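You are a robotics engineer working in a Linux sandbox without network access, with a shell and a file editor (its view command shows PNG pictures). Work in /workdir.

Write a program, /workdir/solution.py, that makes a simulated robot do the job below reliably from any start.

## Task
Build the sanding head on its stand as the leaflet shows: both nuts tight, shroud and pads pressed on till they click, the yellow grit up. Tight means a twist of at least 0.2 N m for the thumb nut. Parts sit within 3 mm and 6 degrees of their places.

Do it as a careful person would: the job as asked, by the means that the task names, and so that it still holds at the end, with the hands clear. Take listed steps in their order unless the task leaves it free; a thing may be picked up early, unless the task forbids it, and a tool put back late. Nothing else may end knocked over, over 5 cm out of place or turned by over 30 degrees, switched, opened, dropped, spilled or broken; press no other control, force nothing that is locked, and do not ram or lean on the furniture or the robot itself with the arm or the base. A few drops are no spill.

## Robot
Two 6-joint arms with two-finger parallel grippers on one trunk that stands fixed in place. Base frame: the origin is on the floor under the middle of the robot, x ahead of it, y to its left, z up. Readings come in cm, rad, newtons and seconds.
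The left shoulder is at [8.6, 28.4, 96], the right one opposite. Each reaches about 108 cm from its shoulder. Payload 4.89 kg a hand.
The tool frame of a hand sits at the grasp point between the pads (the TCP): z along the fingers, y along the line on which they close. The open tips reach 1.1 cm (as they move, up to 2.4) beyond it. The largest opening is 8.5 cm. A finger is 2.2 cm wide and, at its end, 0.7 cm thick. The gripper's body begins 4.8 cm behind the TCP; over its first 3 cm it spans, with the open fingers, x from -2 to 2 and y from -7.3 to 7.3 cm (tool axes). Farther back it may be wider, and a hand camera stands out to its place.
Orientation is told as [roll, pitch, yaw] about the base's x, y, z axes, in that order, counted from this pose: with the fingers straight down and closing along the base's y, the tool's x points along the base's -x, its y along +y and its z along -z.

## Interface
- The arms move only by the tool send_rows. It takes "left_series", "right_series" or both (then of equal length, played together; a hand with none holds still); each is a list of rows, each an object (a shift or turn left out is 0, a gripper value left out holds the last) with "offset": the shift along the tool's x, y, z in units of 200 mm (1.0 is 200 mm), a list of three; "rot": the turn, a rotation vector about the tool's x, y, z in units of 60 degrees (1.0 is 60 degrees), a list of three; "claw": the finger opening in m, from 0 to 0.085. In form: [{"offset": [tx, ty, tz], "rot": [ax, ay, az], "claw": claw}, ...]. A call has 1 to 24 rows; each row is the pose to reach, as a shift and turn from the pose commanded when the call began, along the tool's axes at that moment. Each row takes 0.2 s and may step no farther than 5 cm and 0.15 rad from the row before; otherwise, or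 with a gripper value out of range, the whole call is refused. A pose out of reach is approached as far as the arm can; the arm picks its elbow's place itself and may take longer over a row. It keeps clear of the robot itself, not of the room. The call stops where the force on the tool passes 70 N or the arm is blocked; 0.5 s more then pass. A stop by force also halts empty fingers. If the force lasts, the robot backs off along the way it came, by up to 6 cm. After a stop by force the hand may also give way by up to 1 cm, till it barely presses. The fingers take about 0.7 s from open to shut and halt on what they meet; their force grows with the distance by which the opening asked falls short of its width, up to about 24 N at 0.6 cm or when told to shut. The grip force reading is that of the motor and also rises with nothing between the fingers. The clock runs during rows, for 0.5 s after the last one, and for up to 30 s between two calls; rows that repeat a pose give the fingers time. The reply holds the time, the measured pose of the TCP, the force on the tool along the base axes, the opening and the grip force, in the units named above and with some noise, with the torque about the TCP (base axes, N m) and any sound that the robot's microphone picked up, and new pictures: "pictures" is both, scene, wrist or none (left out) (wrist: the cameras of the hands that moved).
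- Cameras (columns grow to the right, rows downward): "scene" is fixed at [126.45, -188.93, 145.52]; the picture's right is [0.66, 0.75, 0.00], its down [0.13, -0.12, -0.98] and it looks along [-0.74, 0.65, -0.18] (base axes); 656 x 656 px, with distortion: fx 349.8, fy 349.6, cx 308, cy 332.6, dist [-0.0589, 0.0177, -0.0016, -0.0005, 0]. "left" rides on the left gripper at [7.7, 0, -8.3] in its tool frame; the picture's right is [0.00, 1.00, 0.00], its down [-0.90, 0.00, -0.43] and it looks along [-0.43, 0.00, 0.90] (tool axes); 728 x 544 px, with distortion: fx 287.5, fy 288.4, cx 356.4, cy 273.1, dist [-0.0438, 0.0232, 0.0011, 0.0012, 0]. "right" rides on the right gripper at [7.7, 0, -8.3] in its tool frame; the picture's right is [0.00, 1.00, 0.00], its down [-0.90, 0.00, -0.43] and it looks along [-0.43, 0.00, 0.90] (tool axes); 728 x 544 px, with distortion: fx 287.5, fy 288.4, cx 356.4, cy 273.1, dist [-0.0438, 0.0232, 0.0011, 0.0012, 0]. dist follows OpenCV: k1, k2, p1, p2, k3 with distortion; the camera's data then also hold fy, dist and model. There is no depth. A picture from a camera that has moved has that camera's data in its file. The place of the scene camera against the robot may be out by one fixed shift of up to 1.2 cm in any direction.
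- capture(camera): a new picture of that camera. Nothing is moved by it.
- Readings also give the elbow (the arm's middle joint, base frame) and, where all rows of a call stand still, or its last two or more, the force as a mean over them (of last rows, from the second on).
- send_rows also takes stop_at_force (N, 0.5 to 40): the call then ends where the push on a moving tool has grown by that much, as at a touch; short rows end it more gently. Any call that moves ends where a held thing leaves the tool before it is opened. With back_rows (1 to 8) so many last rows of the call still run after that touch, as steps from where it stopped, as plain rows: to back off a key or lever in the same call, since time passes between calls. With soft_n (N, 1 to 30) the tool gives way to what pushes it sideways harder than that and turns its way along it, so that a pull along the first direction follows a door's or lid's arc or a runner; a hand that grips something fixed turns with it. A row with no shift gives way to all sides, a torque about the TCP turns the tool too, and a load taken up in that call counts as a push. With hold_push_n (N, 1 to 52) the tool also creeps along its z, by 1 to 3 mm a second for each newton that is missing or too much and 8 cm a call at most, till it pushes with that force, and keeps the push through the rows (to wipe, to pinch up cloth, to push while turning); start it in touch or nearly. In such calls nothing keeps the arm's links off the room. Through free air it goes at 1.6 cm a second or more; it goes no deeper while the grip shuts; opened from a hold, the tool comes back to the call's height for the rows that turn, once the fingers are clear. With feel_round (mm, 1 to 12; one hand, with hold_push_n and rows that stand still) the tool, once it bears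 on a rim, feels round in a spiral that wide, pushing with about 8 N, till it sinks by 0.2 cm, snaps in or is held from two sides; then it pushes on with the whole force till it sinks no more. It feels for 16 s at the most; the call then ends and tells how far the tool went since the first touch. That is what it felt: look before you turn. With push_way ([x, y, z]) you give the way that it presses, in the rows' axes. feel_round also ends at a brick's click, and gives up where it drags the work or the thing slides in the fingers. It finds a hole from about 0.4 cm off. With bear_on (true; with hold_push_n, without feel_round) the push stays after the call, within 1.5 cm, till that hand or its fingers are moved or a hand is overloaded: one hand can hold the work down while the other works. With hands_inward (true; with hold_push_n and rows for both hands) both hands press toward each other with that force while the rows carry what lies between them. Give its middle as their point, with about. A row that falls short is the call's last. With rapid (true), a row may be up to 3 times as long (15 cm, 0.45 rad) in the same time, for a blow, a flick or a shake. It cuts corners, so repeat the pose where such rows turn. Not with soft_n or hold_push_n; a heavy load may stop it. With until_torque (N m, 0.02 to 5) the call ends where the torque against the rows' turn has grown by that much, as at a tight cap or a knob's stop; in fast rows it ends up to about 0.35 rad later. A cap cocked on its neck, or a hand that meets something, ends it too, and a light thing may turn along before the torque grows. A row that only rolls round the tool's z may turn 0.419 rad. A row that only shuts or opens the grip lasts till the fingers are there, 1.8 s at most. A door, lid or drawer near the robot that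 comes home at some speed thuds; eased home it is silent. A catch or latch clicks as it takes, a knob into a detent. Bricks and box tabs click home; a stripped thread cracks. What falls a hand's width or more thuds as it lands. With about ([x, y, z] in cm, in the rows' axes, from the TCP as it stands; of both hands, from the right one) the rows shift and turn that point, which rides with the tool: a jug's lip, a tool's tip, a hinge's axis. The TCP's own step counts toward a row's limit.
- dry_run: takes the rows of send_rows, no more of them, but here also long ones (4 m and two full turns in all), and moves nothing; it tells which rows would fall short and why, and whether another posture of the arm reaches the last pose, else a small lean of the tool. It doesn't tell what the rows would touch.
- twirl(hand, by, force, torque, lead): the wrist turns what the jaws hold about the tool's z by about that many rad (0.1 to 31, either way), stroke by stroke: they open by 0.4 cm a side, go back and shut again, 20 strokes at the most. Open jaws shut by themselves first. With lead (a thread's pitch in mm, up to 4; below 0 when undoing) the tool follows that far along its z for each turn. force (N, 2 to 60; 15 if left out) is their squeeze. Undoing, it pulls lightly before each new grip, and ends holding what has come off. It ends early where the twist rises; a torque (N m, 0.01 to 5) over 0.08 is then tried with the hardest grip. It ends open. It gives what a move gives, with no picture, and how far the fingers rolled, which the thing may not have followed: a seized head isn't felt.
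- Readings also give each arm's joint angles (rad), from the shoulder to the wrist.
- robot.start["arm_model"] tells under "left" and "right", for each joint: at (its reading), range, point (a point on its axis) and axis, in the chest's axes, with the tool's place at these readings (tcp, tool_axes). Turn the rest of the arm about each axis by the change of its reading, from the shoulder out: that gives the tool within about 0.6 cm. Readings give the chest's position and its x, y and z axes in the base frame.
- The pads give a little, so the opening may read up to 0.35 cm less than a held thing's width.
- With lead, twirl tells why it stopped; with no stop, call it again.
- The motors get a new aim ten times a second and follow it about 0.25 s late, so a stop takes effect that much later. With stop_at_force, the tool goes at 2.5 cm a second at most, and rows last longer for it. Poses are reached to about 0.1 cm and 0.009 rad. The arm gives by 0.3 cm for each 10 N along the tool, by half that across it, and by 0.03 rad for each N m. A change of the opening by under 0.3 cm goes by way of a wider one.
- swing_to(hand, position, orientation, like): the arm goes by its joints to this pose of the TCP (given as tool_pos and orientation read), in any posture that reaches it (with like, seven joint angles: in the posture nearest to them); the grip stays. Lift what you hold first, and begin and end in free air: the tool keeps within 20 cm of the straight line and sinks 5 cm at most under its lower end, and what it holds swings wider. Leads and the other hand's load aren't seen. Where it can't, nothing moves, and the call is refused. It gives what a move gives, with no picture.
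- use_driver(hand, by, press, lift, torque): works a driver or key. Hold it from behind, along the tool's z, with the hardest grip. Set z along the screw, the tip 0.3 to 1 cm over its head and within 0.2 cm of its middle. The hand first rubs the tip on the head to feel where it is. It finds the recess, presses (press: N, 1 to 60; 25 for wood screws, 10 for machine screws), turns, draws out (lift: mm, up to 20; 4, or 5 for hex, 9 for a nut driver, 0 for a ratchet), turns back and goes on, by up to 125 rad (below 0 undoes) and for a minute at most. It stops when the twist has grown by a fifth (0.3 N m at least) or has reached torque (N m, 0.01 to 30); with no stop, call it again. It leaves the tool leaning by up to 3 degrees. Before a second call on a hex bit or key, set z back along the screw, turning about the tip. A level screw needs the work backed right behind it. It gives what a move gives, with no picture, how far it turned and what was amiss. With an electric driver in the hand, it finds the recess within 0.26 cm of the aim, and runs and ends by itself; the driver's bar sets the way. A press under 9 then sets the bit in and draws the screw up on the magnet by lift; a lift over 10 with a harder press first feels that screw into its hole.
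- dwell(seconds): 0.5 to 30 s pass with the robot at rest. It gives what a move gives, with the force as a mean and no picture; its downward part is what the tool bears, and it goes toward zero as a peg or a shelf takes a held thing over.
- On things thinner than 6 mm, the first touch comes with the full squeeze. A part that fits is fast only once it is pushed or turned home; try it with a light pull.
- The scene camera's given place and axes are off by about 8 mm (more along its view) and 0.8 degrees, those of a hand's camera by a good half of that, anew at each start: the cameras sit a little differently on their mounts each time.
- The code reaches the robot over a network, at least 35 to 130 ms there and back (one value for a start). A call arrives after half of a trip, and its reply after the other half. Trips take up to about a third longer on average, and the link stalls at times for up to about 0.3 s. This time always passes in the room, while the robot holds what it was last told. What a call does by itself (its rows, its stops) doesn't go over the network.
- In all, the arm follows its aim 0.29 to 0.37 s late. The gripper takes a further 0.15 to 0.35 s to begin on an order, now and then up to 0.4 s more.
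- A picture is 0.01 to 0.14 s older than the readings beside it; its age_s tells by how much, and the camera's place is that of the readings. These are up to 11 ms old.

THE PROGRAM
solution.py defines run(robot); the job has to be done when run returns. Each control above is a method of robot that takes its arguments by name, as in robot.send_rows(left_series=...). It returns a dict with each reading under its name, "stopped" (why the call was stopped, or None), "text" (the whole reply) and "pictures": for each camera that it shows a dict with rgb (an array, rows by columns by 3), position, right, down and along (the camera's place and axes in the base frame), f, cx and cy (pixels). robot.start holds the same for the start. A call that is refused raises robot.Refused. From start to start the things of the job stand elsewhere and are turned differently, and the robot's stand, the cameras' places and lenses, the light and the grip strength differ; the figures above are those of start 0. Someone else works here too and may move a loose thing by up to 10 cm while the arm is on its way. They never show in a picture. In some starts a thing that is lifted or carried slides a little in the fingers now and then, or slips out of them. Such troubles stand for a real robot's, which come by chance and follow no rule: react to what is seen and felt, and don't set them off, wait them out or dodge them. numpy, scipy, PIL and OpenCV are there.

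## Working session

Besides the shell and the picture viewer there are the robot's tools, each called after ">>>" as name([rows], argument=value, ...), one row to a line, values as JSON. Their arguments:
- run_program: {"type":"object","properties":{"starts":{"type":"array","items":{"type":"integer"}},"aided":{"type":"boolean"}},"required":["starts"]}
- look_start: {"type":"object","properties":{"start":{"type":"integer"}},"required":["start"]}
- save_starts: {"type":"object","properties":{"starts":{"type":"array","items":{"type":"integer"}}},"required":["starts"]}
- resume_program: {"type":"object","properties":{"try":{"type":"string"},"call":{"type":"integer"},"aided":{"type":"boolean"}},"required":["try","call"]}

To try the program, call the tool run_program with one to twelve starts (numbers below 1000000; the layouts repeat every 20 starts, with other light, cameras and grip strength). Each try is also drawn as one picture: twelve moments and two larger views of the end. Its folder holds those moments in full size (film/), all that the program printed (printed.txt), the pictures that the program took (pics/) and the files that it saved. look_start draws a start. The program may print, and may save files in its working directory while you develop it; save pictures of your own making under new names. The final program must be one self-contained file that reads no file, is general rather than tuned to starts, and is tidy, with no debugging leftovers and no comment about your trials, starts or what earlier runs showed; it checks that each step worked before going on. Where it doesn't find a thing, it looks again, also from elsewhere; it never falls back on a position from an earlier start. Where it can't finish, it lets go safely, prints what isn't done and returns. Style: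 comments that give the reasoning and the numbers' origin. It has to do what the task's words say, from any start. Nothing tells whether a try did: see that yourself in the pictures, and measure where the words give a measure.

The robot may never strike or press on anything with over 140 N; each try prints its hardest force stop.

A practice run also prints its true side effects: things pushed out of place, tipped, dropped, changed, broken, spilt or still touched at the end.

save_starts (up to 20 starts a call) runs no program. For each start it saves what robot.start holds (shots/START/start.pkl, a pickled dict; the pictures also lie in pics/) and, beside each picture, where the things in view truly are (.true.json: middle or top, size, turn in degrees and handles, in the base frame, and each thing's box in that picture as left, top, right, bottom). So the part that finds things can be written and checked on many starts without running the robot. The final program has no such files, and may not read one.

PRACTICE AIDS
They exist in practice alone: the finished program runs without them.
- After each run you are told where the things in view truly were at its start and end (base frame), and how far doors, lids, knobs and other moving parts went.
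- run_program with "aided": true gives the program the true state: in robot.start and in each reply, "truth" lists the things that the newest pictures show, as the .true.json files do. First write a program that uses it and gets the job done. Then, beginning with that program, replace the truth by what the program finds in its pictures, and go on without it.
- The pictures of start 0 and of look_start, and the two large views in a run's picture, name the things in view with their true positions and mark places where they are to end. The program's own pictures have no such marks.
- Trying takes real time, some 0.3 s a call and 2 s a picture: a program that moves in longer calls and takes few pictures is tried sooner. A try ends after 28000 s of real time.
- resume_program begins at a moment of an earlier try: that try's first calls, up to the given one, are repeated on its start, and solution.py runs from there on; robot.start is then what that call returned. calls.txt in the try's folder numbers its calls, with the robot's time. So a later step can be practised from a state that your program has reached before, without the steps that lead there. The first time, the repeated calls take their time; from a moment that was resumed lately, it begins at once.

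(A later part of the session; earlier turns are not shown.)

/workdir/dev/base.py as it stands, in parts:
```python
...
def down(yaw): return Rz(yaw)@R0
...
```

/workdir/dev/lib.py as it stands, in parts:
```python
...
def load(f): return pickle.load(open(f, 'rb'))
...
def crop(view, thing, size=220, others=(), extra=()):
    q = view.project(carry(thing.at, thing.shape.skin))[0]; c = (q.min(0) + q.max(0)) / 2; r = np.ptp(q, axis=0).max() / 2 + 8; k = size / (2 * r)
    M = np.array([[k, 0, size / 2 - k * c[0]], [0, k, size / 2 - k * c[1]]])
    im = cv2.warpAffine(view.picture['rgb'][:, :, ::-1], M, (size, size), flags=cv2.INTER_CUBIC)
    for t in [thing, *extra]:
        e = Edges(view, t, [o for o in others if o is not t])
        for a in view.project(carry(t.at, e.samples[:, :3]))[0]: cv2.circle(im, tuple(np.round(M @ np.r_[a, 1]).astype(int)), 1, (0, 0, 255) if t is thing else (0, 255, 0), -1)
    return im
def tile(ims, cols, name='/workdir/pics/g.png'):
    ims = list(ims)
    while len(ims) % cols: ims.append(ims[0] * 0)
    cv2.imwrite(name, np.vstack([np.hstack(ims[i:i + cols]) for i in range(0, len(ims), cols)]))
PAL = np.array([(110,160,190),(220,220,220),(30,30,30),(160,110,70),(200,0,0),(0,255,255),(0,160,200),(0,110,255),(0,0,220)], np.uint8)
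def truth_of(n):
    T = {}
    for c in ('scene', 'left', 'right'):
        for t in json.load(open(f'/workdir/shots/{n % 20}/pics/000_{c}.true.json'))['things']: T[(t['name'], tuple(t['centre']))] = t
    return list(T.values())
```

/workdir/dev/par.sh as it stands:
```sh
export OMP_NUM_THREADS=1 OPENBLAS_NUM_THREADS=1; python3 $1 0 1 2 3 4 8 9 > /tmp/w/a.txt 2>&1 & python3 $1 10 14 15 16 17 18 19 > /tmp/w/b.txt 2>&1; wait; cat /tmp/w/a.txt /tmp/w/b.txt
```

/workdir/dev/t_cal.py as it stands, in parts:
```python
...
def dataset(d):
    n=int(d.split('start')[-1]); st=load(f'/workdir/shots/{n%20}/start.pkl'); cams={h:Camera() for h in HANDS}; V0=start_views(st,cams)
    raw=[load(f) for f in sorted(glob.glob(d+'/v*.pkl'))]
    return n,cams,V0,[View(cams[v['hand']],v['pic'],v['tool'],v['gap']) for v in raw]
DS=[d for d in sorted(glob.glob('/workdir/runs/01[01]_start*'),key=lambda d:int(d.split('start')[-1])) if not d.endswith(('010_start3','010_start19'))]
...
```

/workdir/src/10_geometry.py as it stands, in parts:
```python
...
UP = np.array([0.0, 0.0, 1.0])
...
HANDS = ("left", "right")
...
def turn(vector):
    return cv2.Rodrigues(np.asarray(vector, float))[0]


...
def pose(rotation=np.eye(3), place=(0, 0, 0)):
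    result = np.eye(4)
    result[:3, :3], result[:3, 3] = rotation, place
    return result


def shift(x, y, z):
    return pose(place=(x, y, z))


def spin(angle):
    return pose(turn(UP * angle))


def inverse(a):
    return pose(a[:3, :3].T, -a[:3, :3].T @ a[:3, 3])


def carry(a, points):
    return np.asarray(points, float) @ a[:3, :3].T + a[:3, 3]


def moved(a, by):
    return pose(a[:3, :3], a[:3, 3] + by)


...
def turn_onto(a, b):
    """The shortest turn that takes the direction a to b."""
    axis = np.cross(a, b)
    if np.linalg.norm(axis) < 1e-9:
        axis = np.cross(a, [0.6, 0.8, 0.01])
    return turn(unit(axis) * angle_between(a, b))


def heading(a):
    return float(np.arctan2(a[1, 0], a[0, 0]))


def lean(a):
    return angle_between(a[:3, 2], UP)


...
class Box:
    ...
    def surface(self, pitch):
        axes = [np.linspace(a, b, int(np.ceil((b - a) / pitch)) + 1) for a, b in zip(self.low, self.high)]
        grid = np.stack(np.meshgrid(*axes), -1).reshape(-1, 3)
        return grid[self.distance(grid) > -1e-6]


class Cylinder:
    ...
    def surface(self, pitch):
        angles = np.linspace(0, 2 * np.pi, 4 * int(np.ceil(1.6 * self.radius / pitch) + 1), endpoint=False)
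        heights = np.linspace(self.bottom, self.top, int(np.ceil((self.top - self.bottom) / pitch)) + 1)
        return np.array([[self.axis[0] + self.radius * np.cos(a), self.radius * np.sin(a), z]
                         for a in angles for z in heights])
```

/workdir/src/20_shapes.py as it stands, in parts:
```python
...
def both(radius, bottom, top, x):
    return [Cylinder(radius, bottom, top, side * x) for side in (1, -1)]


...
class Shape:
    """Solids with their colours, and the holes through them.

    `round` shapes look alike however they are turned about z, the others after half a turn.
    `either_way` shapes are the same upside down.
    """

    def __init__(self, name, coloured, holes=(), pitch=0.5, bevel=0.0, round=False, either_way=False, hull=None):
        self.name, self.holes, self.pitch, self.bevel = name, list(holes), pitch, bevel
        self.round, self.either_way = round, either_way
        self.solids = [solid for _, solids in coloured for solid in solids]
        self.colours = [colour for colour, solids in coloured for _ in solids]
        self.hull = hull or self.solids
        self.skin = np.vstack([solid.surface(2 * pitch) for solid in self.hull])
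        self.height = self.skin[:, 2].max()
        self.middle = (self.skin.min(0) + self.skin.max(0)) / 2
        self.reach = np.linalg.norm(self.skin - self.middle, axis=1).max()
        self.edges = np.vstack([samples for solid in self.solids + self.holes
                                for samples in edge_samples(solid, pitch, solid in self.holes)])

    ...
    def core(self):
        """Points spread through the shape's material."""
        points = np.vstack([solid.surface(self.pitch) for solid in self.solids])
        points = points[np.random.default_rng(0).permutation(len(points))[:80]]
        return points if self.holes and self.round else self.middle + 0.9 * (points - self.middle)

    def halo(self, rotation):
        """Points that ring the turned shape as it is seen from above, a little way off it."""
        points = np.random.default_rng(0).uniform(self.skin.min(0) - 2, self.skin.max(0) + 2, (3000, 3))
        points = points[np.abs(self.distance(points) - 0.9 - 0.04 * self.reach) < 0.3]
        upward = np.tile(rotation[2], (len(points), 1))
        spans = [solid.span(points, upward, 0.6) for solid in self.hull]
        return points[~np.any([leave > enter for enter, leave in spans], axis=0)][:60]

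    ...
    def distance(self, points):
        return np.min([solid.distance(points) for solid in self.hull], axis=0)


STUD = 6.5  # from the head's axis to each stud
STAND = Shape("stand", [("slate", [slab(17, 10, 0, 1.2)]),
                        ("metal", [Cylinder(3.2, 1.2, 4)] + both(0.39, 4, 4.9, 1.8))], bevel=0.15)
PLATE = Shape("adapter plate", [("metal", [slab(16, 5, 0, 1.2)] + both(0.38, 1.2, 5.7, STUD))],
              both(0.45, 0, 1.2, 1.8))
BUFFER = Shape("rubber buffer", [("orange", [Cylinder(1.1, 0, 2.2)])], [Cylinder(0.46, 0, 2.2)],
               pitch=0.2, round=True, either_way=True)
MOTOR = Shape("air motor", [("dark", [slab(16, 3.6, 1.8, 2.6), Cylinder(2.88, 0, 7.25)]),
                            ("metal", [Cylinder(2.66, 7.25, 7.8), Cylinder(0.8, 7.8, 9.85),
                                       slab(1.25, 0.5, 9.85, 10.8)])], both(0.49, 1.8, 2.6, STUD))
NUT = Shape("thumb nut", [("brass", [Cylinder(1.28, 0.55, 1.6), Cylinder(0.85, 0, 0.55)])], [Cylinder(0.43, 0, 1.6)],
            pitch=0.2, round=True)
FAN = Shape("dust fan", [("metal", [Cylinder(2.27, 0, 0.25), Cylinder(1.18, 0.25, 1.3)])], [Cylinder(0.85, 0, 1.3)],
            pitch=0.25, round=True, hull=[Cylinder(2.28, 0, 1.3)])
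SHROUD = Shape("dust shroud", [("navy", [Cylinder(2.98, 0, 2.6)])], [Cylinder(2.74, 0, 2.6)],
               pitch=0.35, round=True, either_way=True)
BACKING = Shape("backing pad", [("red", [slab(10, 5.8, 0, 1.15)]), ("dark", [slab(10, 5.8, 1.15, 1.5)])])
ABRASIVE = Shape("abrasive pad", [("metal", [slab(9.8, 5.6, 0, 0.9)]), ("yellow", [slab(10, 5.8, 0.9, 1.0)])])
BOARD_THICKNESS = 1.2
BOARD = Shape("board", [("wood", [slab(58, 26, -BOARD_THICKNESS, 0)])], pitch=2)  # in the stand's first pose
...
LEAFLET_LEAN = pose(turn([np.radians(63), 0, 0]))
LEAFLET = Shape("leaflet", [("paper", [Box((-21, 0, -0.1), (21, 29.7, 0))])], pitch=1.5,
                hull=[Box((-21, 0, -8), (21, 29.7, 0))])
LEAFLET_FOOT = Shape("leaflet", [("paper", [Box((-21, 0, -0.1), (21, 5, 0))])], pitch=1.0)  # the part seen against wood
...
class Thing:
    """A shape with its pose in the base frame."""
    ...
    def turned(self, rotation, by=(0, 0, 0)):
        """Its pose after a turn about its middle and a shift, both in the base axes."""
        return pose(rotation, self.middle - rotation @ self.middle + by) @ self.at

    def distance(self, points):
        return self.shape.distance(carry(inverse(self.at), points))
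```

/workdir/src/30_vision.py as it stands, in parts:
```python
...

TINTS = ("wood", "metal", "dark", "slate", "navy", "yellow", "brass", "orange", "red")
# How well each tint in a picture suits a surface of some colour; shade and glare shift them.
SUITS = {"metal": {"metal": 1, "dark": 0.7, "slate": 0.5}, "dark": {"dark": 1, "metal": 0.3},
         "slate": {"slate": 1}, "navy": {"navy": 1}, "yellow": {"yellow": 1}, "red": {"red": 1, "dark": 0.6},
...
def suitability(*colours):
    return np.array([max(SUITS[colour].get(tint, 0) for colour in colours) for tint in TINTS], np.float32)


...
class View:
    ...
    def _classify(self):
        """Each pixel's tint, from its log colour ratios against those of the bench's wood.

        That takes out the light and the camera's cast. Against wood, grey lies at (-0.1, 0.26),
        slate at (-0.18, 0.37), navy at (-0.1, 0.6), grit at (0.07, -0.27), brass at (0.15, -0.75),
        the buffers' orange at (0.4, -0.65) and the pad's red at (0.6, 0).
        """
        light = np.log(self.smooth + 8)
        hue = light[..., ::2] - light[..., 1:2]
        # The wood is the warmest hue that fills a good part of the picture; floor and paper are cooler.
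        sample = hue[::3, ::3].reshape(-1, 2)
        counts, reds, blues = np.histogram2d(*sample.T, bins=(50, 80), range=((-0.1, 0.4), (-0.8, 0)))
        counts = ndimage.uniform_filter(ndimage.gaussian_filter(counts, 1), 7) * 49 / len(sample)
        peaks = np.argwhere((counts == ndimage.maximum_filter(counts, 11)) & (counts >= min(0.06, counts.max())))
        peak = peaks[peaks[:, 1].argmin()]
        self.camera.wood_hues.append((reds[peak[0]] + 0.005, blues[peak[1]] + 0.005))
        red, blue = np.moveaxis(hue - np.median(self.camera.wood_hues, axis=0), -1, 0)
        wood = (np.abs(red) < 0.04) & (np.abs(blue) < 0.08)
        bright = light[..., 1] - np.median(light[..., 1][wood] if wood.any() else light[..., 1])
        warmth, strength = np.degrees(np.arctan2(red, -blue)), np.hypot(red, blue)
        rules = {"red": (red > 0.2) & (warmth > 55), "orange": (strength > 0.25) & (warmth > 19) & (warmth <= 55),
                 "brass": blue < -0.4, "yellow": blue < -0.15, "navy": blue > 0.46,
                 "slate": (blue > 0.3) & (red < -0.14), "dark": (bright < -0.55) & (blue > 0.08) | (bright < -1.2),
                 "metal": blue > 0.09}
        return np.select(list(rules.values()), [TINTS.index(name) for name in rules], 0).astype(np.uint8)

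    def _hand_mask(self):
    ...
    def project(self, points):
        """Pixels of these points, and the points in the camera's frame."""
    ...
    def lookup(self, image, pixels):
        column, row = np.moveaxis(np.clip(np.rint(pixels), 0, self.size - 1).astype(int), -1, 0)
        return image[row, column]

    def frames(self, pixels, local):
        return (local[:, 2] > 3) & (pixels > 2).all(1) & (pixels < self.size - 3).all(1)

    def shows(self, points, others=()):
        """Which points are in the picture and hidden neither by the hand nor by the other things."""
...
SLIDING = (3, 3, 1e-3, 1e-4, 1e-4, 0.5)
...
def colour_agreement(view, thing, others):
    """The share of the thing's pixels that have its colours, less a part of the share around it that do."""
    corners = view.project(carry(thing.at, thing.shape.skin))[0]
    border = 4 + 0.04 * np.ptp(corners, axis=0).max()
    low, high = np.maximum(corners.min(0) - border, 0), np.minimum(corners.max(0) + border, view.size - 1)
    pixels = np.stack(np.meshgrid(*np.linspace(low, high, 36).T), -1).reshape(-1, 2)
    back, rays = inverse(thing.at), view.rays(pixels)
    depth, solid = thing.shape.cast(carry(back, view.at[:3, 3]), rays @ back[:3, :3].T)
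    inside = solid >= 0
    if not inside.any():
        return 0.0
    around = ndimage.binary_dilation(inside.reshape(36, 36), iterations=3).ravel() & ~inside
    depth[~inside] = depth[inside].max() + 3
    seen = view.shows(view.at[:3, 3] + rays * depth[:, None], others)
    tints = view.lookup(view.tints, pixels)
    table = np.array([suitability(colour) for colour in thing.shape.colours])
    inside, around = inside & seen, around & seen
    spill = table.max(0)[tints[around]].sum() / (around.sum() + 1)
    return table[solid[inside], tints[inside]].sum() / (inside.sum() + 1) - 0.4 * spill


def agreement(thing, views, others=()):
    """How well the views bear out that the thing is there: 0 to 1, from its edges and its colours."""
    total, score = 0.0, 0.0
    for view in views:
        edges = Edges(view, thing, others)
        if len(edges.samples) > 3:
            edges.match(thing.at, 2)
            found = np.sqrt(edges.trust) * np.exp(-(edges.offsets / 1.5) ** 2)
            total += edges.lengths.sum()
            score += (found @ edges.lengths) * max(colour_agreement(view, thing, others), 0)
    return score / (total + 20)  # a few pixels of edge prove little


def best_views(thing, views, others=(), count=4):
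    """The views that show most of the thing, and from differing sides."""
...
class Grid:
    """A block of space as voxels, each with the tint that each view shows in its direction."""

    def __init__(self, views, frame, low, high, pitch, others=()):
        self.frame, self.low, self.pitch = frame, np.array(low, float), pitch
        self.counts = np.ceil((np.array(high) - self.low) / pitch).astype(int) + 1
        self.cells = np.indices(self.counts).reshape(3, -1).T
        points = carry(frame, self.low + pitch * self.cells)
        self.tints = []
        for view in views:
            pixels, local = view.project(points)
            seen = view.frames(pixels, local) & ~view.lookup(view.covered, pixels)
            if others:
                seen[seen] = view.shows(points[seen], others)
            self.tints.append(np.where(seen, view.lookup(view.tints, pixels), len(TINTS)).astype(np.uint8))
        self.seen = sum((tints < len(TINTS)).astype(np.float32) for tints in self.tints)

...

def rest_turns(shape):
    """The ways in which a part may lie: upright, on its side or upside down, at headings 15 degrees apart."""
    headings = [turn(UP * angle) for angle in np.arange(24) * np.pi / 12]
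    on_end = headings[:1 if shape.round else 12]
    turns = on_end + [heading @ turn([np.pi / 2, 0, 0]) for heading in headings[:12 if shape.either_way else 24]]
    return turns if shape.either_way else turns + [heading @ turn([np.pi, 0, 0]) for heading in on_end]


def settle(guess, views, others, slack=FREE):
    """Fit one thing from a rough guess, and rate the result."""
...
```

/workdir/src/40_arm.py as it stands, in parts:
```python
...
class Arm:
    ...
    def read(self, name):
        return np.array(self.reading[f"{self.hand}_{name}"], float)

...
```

View /workdir/pics/g.png

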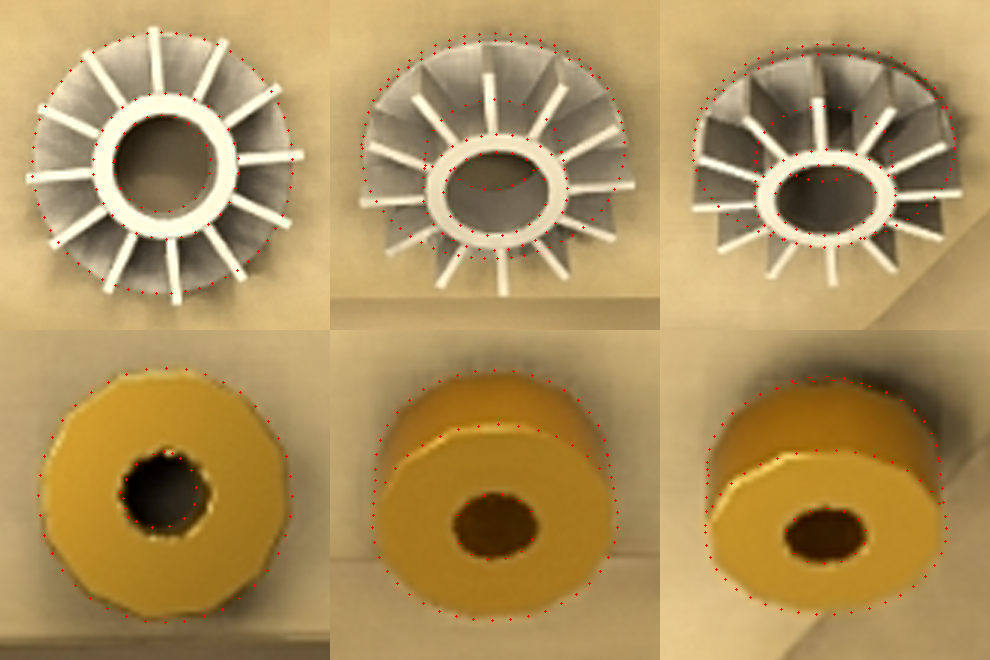

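```bash
cd /workdir; python3 - <<'EOF'
s=open('src/30_vision.py').read()
s=s.replace('''TINTS = ("wood", "metal", "dark", "slate", "navy", "yellow", "brass", "orange", "red")
''','''TINTS = ("wood", "metal", "dark", "slate", "navy", "yellow", "brass", "orange", "red", "unknown")
UNKNOWN = TINTS.index("unknown")
''')
s=s.replace('''SUITS = {"metal": {"metal": 1, "dark": 0.7, "slate": 0.5}, "dark": {"dark": 1, "metal": 0.3},''','''SUITS = {"metal": {"metal": 1, "dark": 0.7, "slate": 0.5}, "dark": {"dark": 1, "metal": 0.3},''')
s=s.replace('''        return np.select(list(rules.values()), [TINTS.index(name) for name in rules], 0).astype(np.uint8)
''','''        tints = np.select(list(rules.values()), [TINTS.index(name) for name in rules], 0).astype(np.uint8)
        # Beyond the bench's outline, bare metal can't be told from the grey floor.
        bench = np.zeros_like(tints)
        top = cv2.findNonZero(cv2.morphologyEx((wood & (bright > -0.6)).astype(np.uint8), cv2.MORPH_OPEN, np.ones((9, 9))))
        if top is not None:
            cv2.fillConvexPoly(bench, cv2.convexHull(top), 1)
        tints[(bench == 0) & (tints == TINTS.index("metal"))] = UNKNOWN
        return tints
''')
s=s.replace('''    inside, around = inside & seen, around & seen
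''','''    inside, around = inside & seen & (tints != UNKNOWN), around & seen & (tints != UNKNOWN)
''')
s=s.replace('''            total += edges.lengths.sum()
            score += (found @ edges.lengths) * max(colour_agreement(view, thing, others), 0)
''','''            found *= max(colour_agreement(view, thing, others), 0)
            if thing.shape is FAN:
                found *= blade_agreement(view, thing)
            total, score = total + edges.lengths.sum(), score + found @ edges.lengths
''')
s=s.replace('''def agreement(thing''','''def blade_agreement(view, fan):
    """The fan's outline hardly tells its two sides apart, but only the upper one is streaked by blades."""
    angles = np.arange(96) * np.pi / 48
    ring = view.project(carry(fan.at, np.c_[1.7 * np.cos(angles), 1.7 * np.sin(angles), np.full(96, 0.8)]))[0]
    ripple = np.abs(np.fft.rfft(view.lookup(view.smooth, ring).mean(1)))[9:16].max() / 48  # twelve blades
    streaked = min(ripple / 6, 1)
    return 0.3 + 0.7 * (streaked if (view.at[:3, 3] - fan.middle) @ fan.at[:3, 2] > 0 else 1 - streaked)


def agreement(thing''')
a=s.index("        self.tints = []\n        for view in views:"); b=s.index("def rest_turns")
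s=s[:a]+'''        self.counted = np.zeros((len(TINTS), len(points)), np.uint8)
        for view in views:
            pixels, local = view.project(points)
            seen = view.frames(pixels, local) & ~view.lookup(view.covered, pixels)
            tints = view.lookup(view.tints, pixels)
            odd = seen & (tints != TINTS.index("wood")) & (tints != UNKNOWN)
            seen[odd] = view.shows(points[odd], others)
            self.counted[tints[seen], np.flatnonzero(seen)] += 1
        self.seen = self.counted[:UNKNOWN].sum(0, np.float32)

    def propose(self, shape, turns, levels):
        """Poses at which the shape's volume has its colours in the views, and its surroundings don't.

        It is tried in each of `turns`, standing on each of the heights `levels`. The result has a
        list of guesses for each likely place, the likeliest first.
        """
        votes = suitability(*shape.marks) @ self.counted
        columns = (votes > 0.55 * (self.seen + 0.15)).reshape(self.counts).any(2)
        columns = ndimage.maximum_filter(columns, 2 * int(min(shape.reach, 3) / self.pitch) + 1).ravel()
        strides = np.array([self.counts[1] * self.counts[2], self.counts[2], 1])

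        def share(cells, offsets):
            spots = np.clip(cells[:, None] + offsets, 0, self.counts - 1) @ strides
            return votes[spots].sum(1) / (self.seen[spots].sum(1) + 0.15 * len(offsets))

        found = []
        for rotation in turns:
            inner, outer = (np.rint((points - shape.middle) @ rotation.T / self.pitch).astype(int)
                            for points in (shape.core, shape.halo(rotation)))
            rise = -((shape.skin - shape.middle) @ rotation.T)[:, 2].min()
            for level in levels:
                layer = min(int(round((level + rise - self.low[2]) / self.pitch)), self.counts[2] - 1)
                cells = self.cells[layer::self.counts[2]][columns]
                cells = cells[share(cells, inner[::8]) > 0.35]
                scores = share(cells, inner) - share(cells, outer)
                found += [(scores[i], rotation, self.low + self.pitch * cells[i])
                          for i in np.argsort(-scores)[:100] if scores[i] > 0.15]
        places = []
        for _, rotation, middle in sorted(found, key=lambda item: -item[0]):
            near = [place for place in places if np.linalg.norm(place[0][1] - middle) < 1.5 + 0.6 * shape.reach]
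            if not near:
                places.append([(rotation, middle)])
                continue
            # At each place, the best two headings for each way up are worth a fit.
            rivals = [turned for turned, _ in near[0] if abs(turned[2, 2] - rotation[2, 2]) < 0.1]
            if len(rivals) < 2 and all(np.trace(turned.T @ rotation) < 2.8 for turned in rivals):
                near[0].append((rotation, middle))
        return [[Thing(shape, self.frame @ pose(rotation, middle - rotation @ shape.middle))
                 for rotation, middle in place] for place in places]


'''+s[b:]
s=s.replace("""    turns = on_end + [heading @ turn([np.pi / 2, 0, 0]) for heading in headings[:12 if shape.either_way else 24]]
""","""    turns = on_end + [heading @ turn([np.pi / 2, 0, 0]) for heading in headings[:12 if shape.either_way else 24]]
    if shape.round:  # short enough to lean steeply on the board's edge
        turns += [heading @ turn([np.pi / 4, 0, 0]) for heading in headings[::2]]
""")
s=s.replace('''    """A block of space as voxels, each with the tint that each view shows in its direction."""''','''    """A block of space as voxels, each with a count of the tints that the views show in its direction."""''')
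open('src/30_vision.py','w').write(s)
s=open('src/20_shapes.py').read()
s=s.replace("either_way=False, hull=None):","either_way=False, hull=None,\n                 marks=None):")
s=s.replace("""        self.hull = hull or self.solids
""","""        self.hull, self.marks = hull or self.solids, marks or self.colours
""")
s=s.replace("""    `either_way` shapes are the same upside down.
""","""    `either_way` shapes are the same upside down. `marks` are the colours to search it by.
""")
s=s.replace("""        points = np.vstack([solid.surface(self.pitch) for solid in self.solids])
""","""        points = np.vstack([solid.surface(self.pitch) for solid, colour in zip(self.solids, self.colours)
                            if colour in self.marks])
""")
s=s.replace("both(0.49, 1.8, 2.6, STUD))","both(0.49, 1.8, 2.6, STUD), marks=[\"dark\"])")
s=s.replace("both(0.39, 4, 4.9, 1.8))], bevel=0.15)","both(0.39, 4, 4.9, 1.8))], bevel=0.15, marks=[\"slate\"])")
open('src/20_shapes.py','w').write(s)
EOF
cat > src/35_bench.py <<'EOF'


# ----------------------------------------------------------------------------------------------
# What is known about the bench
# ----------------------------------------------------------------------------------------------

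# Listed by how sure their colours are, so that the sure ones can hide or rule out the others.
KIT = (ABRASIVE, SHROUD, BUFFER, BUFFER, NUT, NUT, MOTOR, PLATE, BACKING, FAN)
# Right fits mostly agree to 0.5 or more with their pictures, wrong ones to 0.3 at the most.
SURE, LIKELY = 0.5, 0.33


def best_of(things):
    return max(things, key=lambda thing: thing.quality, default=None)


def find_stand(views):
    """The stand anywhere within reach, on a bench of any usual height, or None."""
    grid = Grid(views, np.eye(4), (20, -60, 60), (110, 60, 96), 1.0)
    places = grid.propose(STAND, rest_turns(STAND)[:12], np.arange(62, 90, 2))
    stand = best_of(settle(guess, views, [], (5, 5, 5, 1e-4, 1e-4, 0.5)) for place in places[:4] for guess in place)
    if stand is None or stand.quality < 0.2:  # the cameras aren't calibrated yet
        return None
    if stand.at[:2, 1] @ stand.at[:2, 3] < 0:  # let its y point away from the robot
        stand.at = stand.at @ spin(np.pi)
    return stand


class Bench:
    """The stand on its board, the leaflet behind it, the loose parts and those already fitted."""

    def __init__(self, stand):
        self.stand, self.board = stand, Thing(BOARD, stand.at)
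        self.height = stand.at[2, 3] - BOARD_THICKNESS
        self.leaflet, self.loose, self.fitted = None, [], []

    def things(self, but=None):
        return [thing for thing in (self.stand, self.leaflet, *self.fitted, *self.loose) if thing and thing is not but]

    def locate_leaflet(self, views):
        grid = Grid(views, self.board.at, (-48, 5, -2), (48, 45, 6), 0.7)
        turns = [turn(UP * angle) @ LEAFLET_LEAN[:3, :3] for angle in np.radians(np.arange(-24, 25, 4))]
        places = grid.propose(LEAFLET_FOOT, turns, [-BOARD_THICKNESS])
        # Its foot tells little about where along its length it stands, so several places are tried.
        guesses = [guess.at @ shift(x, 0, 0) for place in places[:2] for guess in place for x in (-5, -2.5, 0, 2.5, 5)]
        self.leaflet = best_of(settle(Thing(LEAFLET, moved(at, UP * (self.height - at[2, 3]))), views, [], SLIDING)
                               for at in guesses)

    def possible(self, thing, others):
        """Whether the thing neither sinks into anything nor floats; the abrasive pad lies 0.8 cm up on risers."""
        points = carry(thing.at, np.vstack([thing.shape.skin, thing.shape.middle]))
        gap = min(points[:, 2].min() - self.height, *(other.distance(points).min() for other in (self.board, *others)))
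        apart = all(np.linalg.norm(other.middle - thing.middle) > 1 for other in others if other.shape is thing.shape)
        return apart and -0.45 < gap < 1.2

    def flattened(self, thing, views, others):
        """The thing lying flat on the bench, the board or the risers, if that explains the views as well."""
        axis = thing.at[:3, 2] * np.sign(thing.at[2, 2])
        if axis[2] < 0.93:
            return thing
        flat = Thing(thing.shape, thing.turned(turn_onto(axis, UP)))
        bottom = carry(flat.at, flat.shape.skin)[:, 2].min()
        levels = self.height + BOARD_THICKNESS + np.array([-BOARD_THICKNESS, 0, 0.8][:3 if flat.shape is ABRASIVE else 2])
        flat.at = moved(flat.at, UP * (levels[np.abs(levels - bottom).argmin()] - bottom))
        flat = settle(flat, views, others, SLIDING)
        return flat if flat.quality > 0.9 * thing.quality and self.possible(flat, others) else thing

    def search(self, shape, grid, views, levels=(-BOARD_THICKNESS, 0, 1)):
        """The best fit for one more part of this shape, or None."""
        others, fits = self.things(), []
        places = [place for place in grid.propose(shape, rest_turns(shape), levels)
                  if all(other.distance(place[0].middle[None])[0] > -0.3 for other in others)]
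        for place in places[:8]:
            fits += [self.flattened(fit, views, others) for fit in (settle(guess, views, others) for guess in place)
                     if fit.quality > 0.2 and self.possible(fit, others)]
            if fits and best_of(fits).quality > SURE:
                break
        return best_of(fit for fit in fits if fit.quality > LIKELY)

    def missing(self):
        shapes = list(KIT)
        for thing in self.fitted + self.loose:
            shapes.remove(thing.shape)
        return shapes

    def take_stock(self, views):
        """Search the views for the parts that aren't accounted for."""
        grid = Grid(views, self.board.at, (-52, -26, -2), (50, 30, 13), 0.5, self.things())
        for shape in self.missing():
            thing = self.search(shape, grid, views)
            if thing:
                self.loose.append(thing)
EOF
cat > dev/t_parts.py <<'EOF'
__name__='x'; exec(open('/workdir/dev/t_cal.py').read())
ims=[]; sel=[int(a) for a in sys.argv[1:]]
def short(s): return s.name.split()[-1][:3] if 'pad' not in s.name else s.name[:3]
for d in DS:
    if sel and int(d.split('start')[-1]) not in sel: continue
    n,cams,V0,V=dataset(d); at,cor=load(f'/tmp/w/cal{n}.pkl'); t0=time.time()
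    for h in HANDS: cams[h].correction=cor[h]
    V=V+V0; TR=truth_of(n); B=Bench(Thing(STAND,at)); B.locate_leaflet(V); leaf=B.leaflet
    o='%d leaf%.0f %s '%(n,100*leaf.quality,[np.r_[carry(leaf.at@inverse(LEAFLET_LEAN),[0,9.65,0])[:2]-t['centre'][:2],np.degrees(heading(leaf.at))-t['yaw']].round(1).tolist() for t in TR if t['name']=='leaflet'])
    B.take_stock(V)
    for f in B.loose:
        shape=f.shape; t=min([t for t in TR if t['name']==shape.name],key=lambda t:np.linalg.norm(f.middle-t['centre']))
        tl=np.degrees(lean(f.at)); tl=min(tl,180-tl) if shape.either_way else tl; e=np.linalg.norm(f.middle-t['centre'])
        bad=e>.3 or abs(tl-t['tilt'])>6
        o+='%s%.0f%s '%(short(shape),100*f.quality,' BAD e%.1f t%.0f/%d'%(e,tl,t['tilt']) if bad else '')
        if bad or f.quality<.45: ims+=[crop(v,f,200,B.things()) for v in (best_views(f,V,B.things(f))+V)[:2]]
    print(o,'MISSING'*bool(B.missing()),*[short(s) for s in B.missing()],'%.0fs'%(time.time()-t0),flush=True); pickle.dump([(f.shape.name,f.at) for f in B.loose],open(f'/tmp/w/parts{n}.pkl','wb'))
if ims: tile(ims,6,'/workdir/pics/g%s.png'%(sel[0] if sel else ''))
EOF
sed -i 's/(0,0,220)\], np.uint8)/(0,0,220),(255,150,255)], np.uint8)/' dev/lib.py
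bash dev/par.sh dev/t_parts.py
```

```text
0 leaf58 [[0.5, 0.6, -0.4]] abr77 shr63 buf81 buf80 nut59 pla64 bac87 fan61  MISSING nut mot 36s
1 leaf52 [[0.4, 0.3, -0.3]] abr84 shr56 buf76 buf83 nut55 nut51 mot55 pla61 bac84  MISSING fan 38s
2 leaf45 [[0.7, 0.7, -2.1]] abr83 shr54 buf80 buf78 nut72 nut64 mot38 BAD e0.9 t0/15 pla75 bac88 fan47   37s
3 leaf47 [[-0.1, 0.9, 0.6]] abr79 shr54 buf73 buf63 nut72 nut61 mot68 pla63 bac81 fan43 BAD e0.7 t4/0   36s
4 leaf53 [[0.7, 0.5, 0.1]] abr81 shr51 buf81 buf83 nut62 nut58 pla55 bac87 fan63  MISSING mot 33s
8 leaf29 [[-0.4, 2.4, -3.4]] abr78 shr71 buf82 buf75 nut52 nut45 pla40 BAD e1.1 t0/0 bac82 fan48 BAD e1.3 t0/0  MISSING mot 43s
9 leaf50 [[0.6, 0.3, -0.5]] abr79 shr57 buf78 buf49 BAD e0.4 t78/90 nut51 nut58 mot68 pla63 bac79 fan57   35s
10 leaf32 [[-3.0, 3.3, -0.3]] abr82 shr43 buf70 BAD e0.4 t0/0 buf63 nut67 nut67 pla65 bac47 BAD e0.0 t180/0 fan56 BAD e0.3 t0/0  MISSING mot 41s
14 leaf42 [[0.9, 1.2, -2.7]] abr80 shr50 buf82 buf79 nut58 nut39 pla63 bac83 fan59  MISSING mot 41s
15 leaf64 [[0.3, 0.6, -0.3]] abr83 shr54 buf81 buf83 nut73 nut56 pla67 bac85 fan41 BAD e0.5 t45/26  MISSING mot 36s
16 leaf45 [[0.4, 0.5, 0.3]] abr75 shr60 buf68 buf79 nut75 nut46 pla64 bac85  MISSING mot fan 37s
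17 leaf37 [[0.6, 0.6, 0.1]] abr79 shr69 buf75 buf66 nut60 nut58 mot52 pla64 bac82 fan36   35s
18 leaf55 [[0.7, 0.5, -0.6]] abr84 shr49 buf76 buf77 nut61 nut51 pla66 bac83 fan54  MISSING mot 36s
19 leaf51 [] abr84 shr57 buf83 buf71 nut62 nut68 mot66 pla77 bac75 fan39 BAD e1.2 t0/0   36s
```

```bash
cd /workdir; ls; ls src dev runs; wc -l src/* dev/*.py; ls /tmp/w 2>/dev/null | head -50
```

```text
dev
pics
runs
shots
solution.py
src
start0
truth_tab.py
dev:
base.py
colstat.py
exp1.py
exp2.py
exp3.py
exp4.py
exp5.py
exp6.py
exp7.py
exp8.py
fake.py
grid.py
handm.py
lib.py
meas.py
mech.py
mont.py
par.sh
survey_exp.py
t1.py
t2.py
t3.py
t4.py
t5.py
t_cal.py
t_parts.py
t_stand.py

runs:
002_start6
003_start6
004_start6
005_start6
006_start6
007_start6
008_start6
009_start6
010_start1
010_start16
010_start19
010_start3
011_start0
011_start10
011_start14
011_start15
011_start17
011_start18
011_start19
011_start2
011_start3
011_start4
011_start8
011_start9

src:
10_geometry.py
20_shapes.py
30_vision.py
35_bench.py
40_arm.py
  136 src/10_geometry.py
  205 src/20_shapes.py
  352 src/30_vision.py
   92 src/35_bench.py
  255 src/40_arm.py
   45 dev/base.py
   41 dev/colstat.py
   18 dev/exp1.py
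   29 dev/exp2.py
   39 dev/exp3.py
   17 dev/exp4.py
   13 dev/exp5.py
   12 dev/exp6.py
   15 dev/exp7.py
   28 dev/exp8.py
   18 dev/fake.py
   12 dev/grid.py
   19 dev/handm.py
   38 dev/lib.py
   85 dev/meas.py
   94 dev/mech.py
    7 dev/mont.py
   39 dev/survey_exp.py
    9 dev/t1.py
    8 dev/t2.py
   15 dev/t3.py
   10 dev/t4.py
    9 dev/t5.py
   16 dev/t_cal.py
   18 dev/t_parts.py
   14 dev/t_stand.py
 1708 total
a.txt
b.txt
cal0.pkl
cal1.pkl
cal10.pkl
cal14.pkl
cal15.pkl
cal16.pkl
cal17.pkl
cal18.pkl
cal19.pkl
cal2.pkl
cal3.pkl
cal4.pkl
cal8.pkl
cal9.pkl
col.pkl
parts0.pkl
parts1.pkl
parts10.pkl
parts14.pkl
parts15.pkl
parts16.pkl
parts17.pkl
parts18.pkl
parts19.pkl
parts2.pkl
parts3.pkl
parts4.pkl
parts8.pkl
parts9.pkl
start.pkl
v00.pkl
v01.pkl
v02.pkl
v03.pkl
v04.pkl
v05.pkl
v06.pkl
v07.pkl
v08.pkl
v09.pkl
v10.pkl
v11.pkl
v12.pkl
v13.pkl
```

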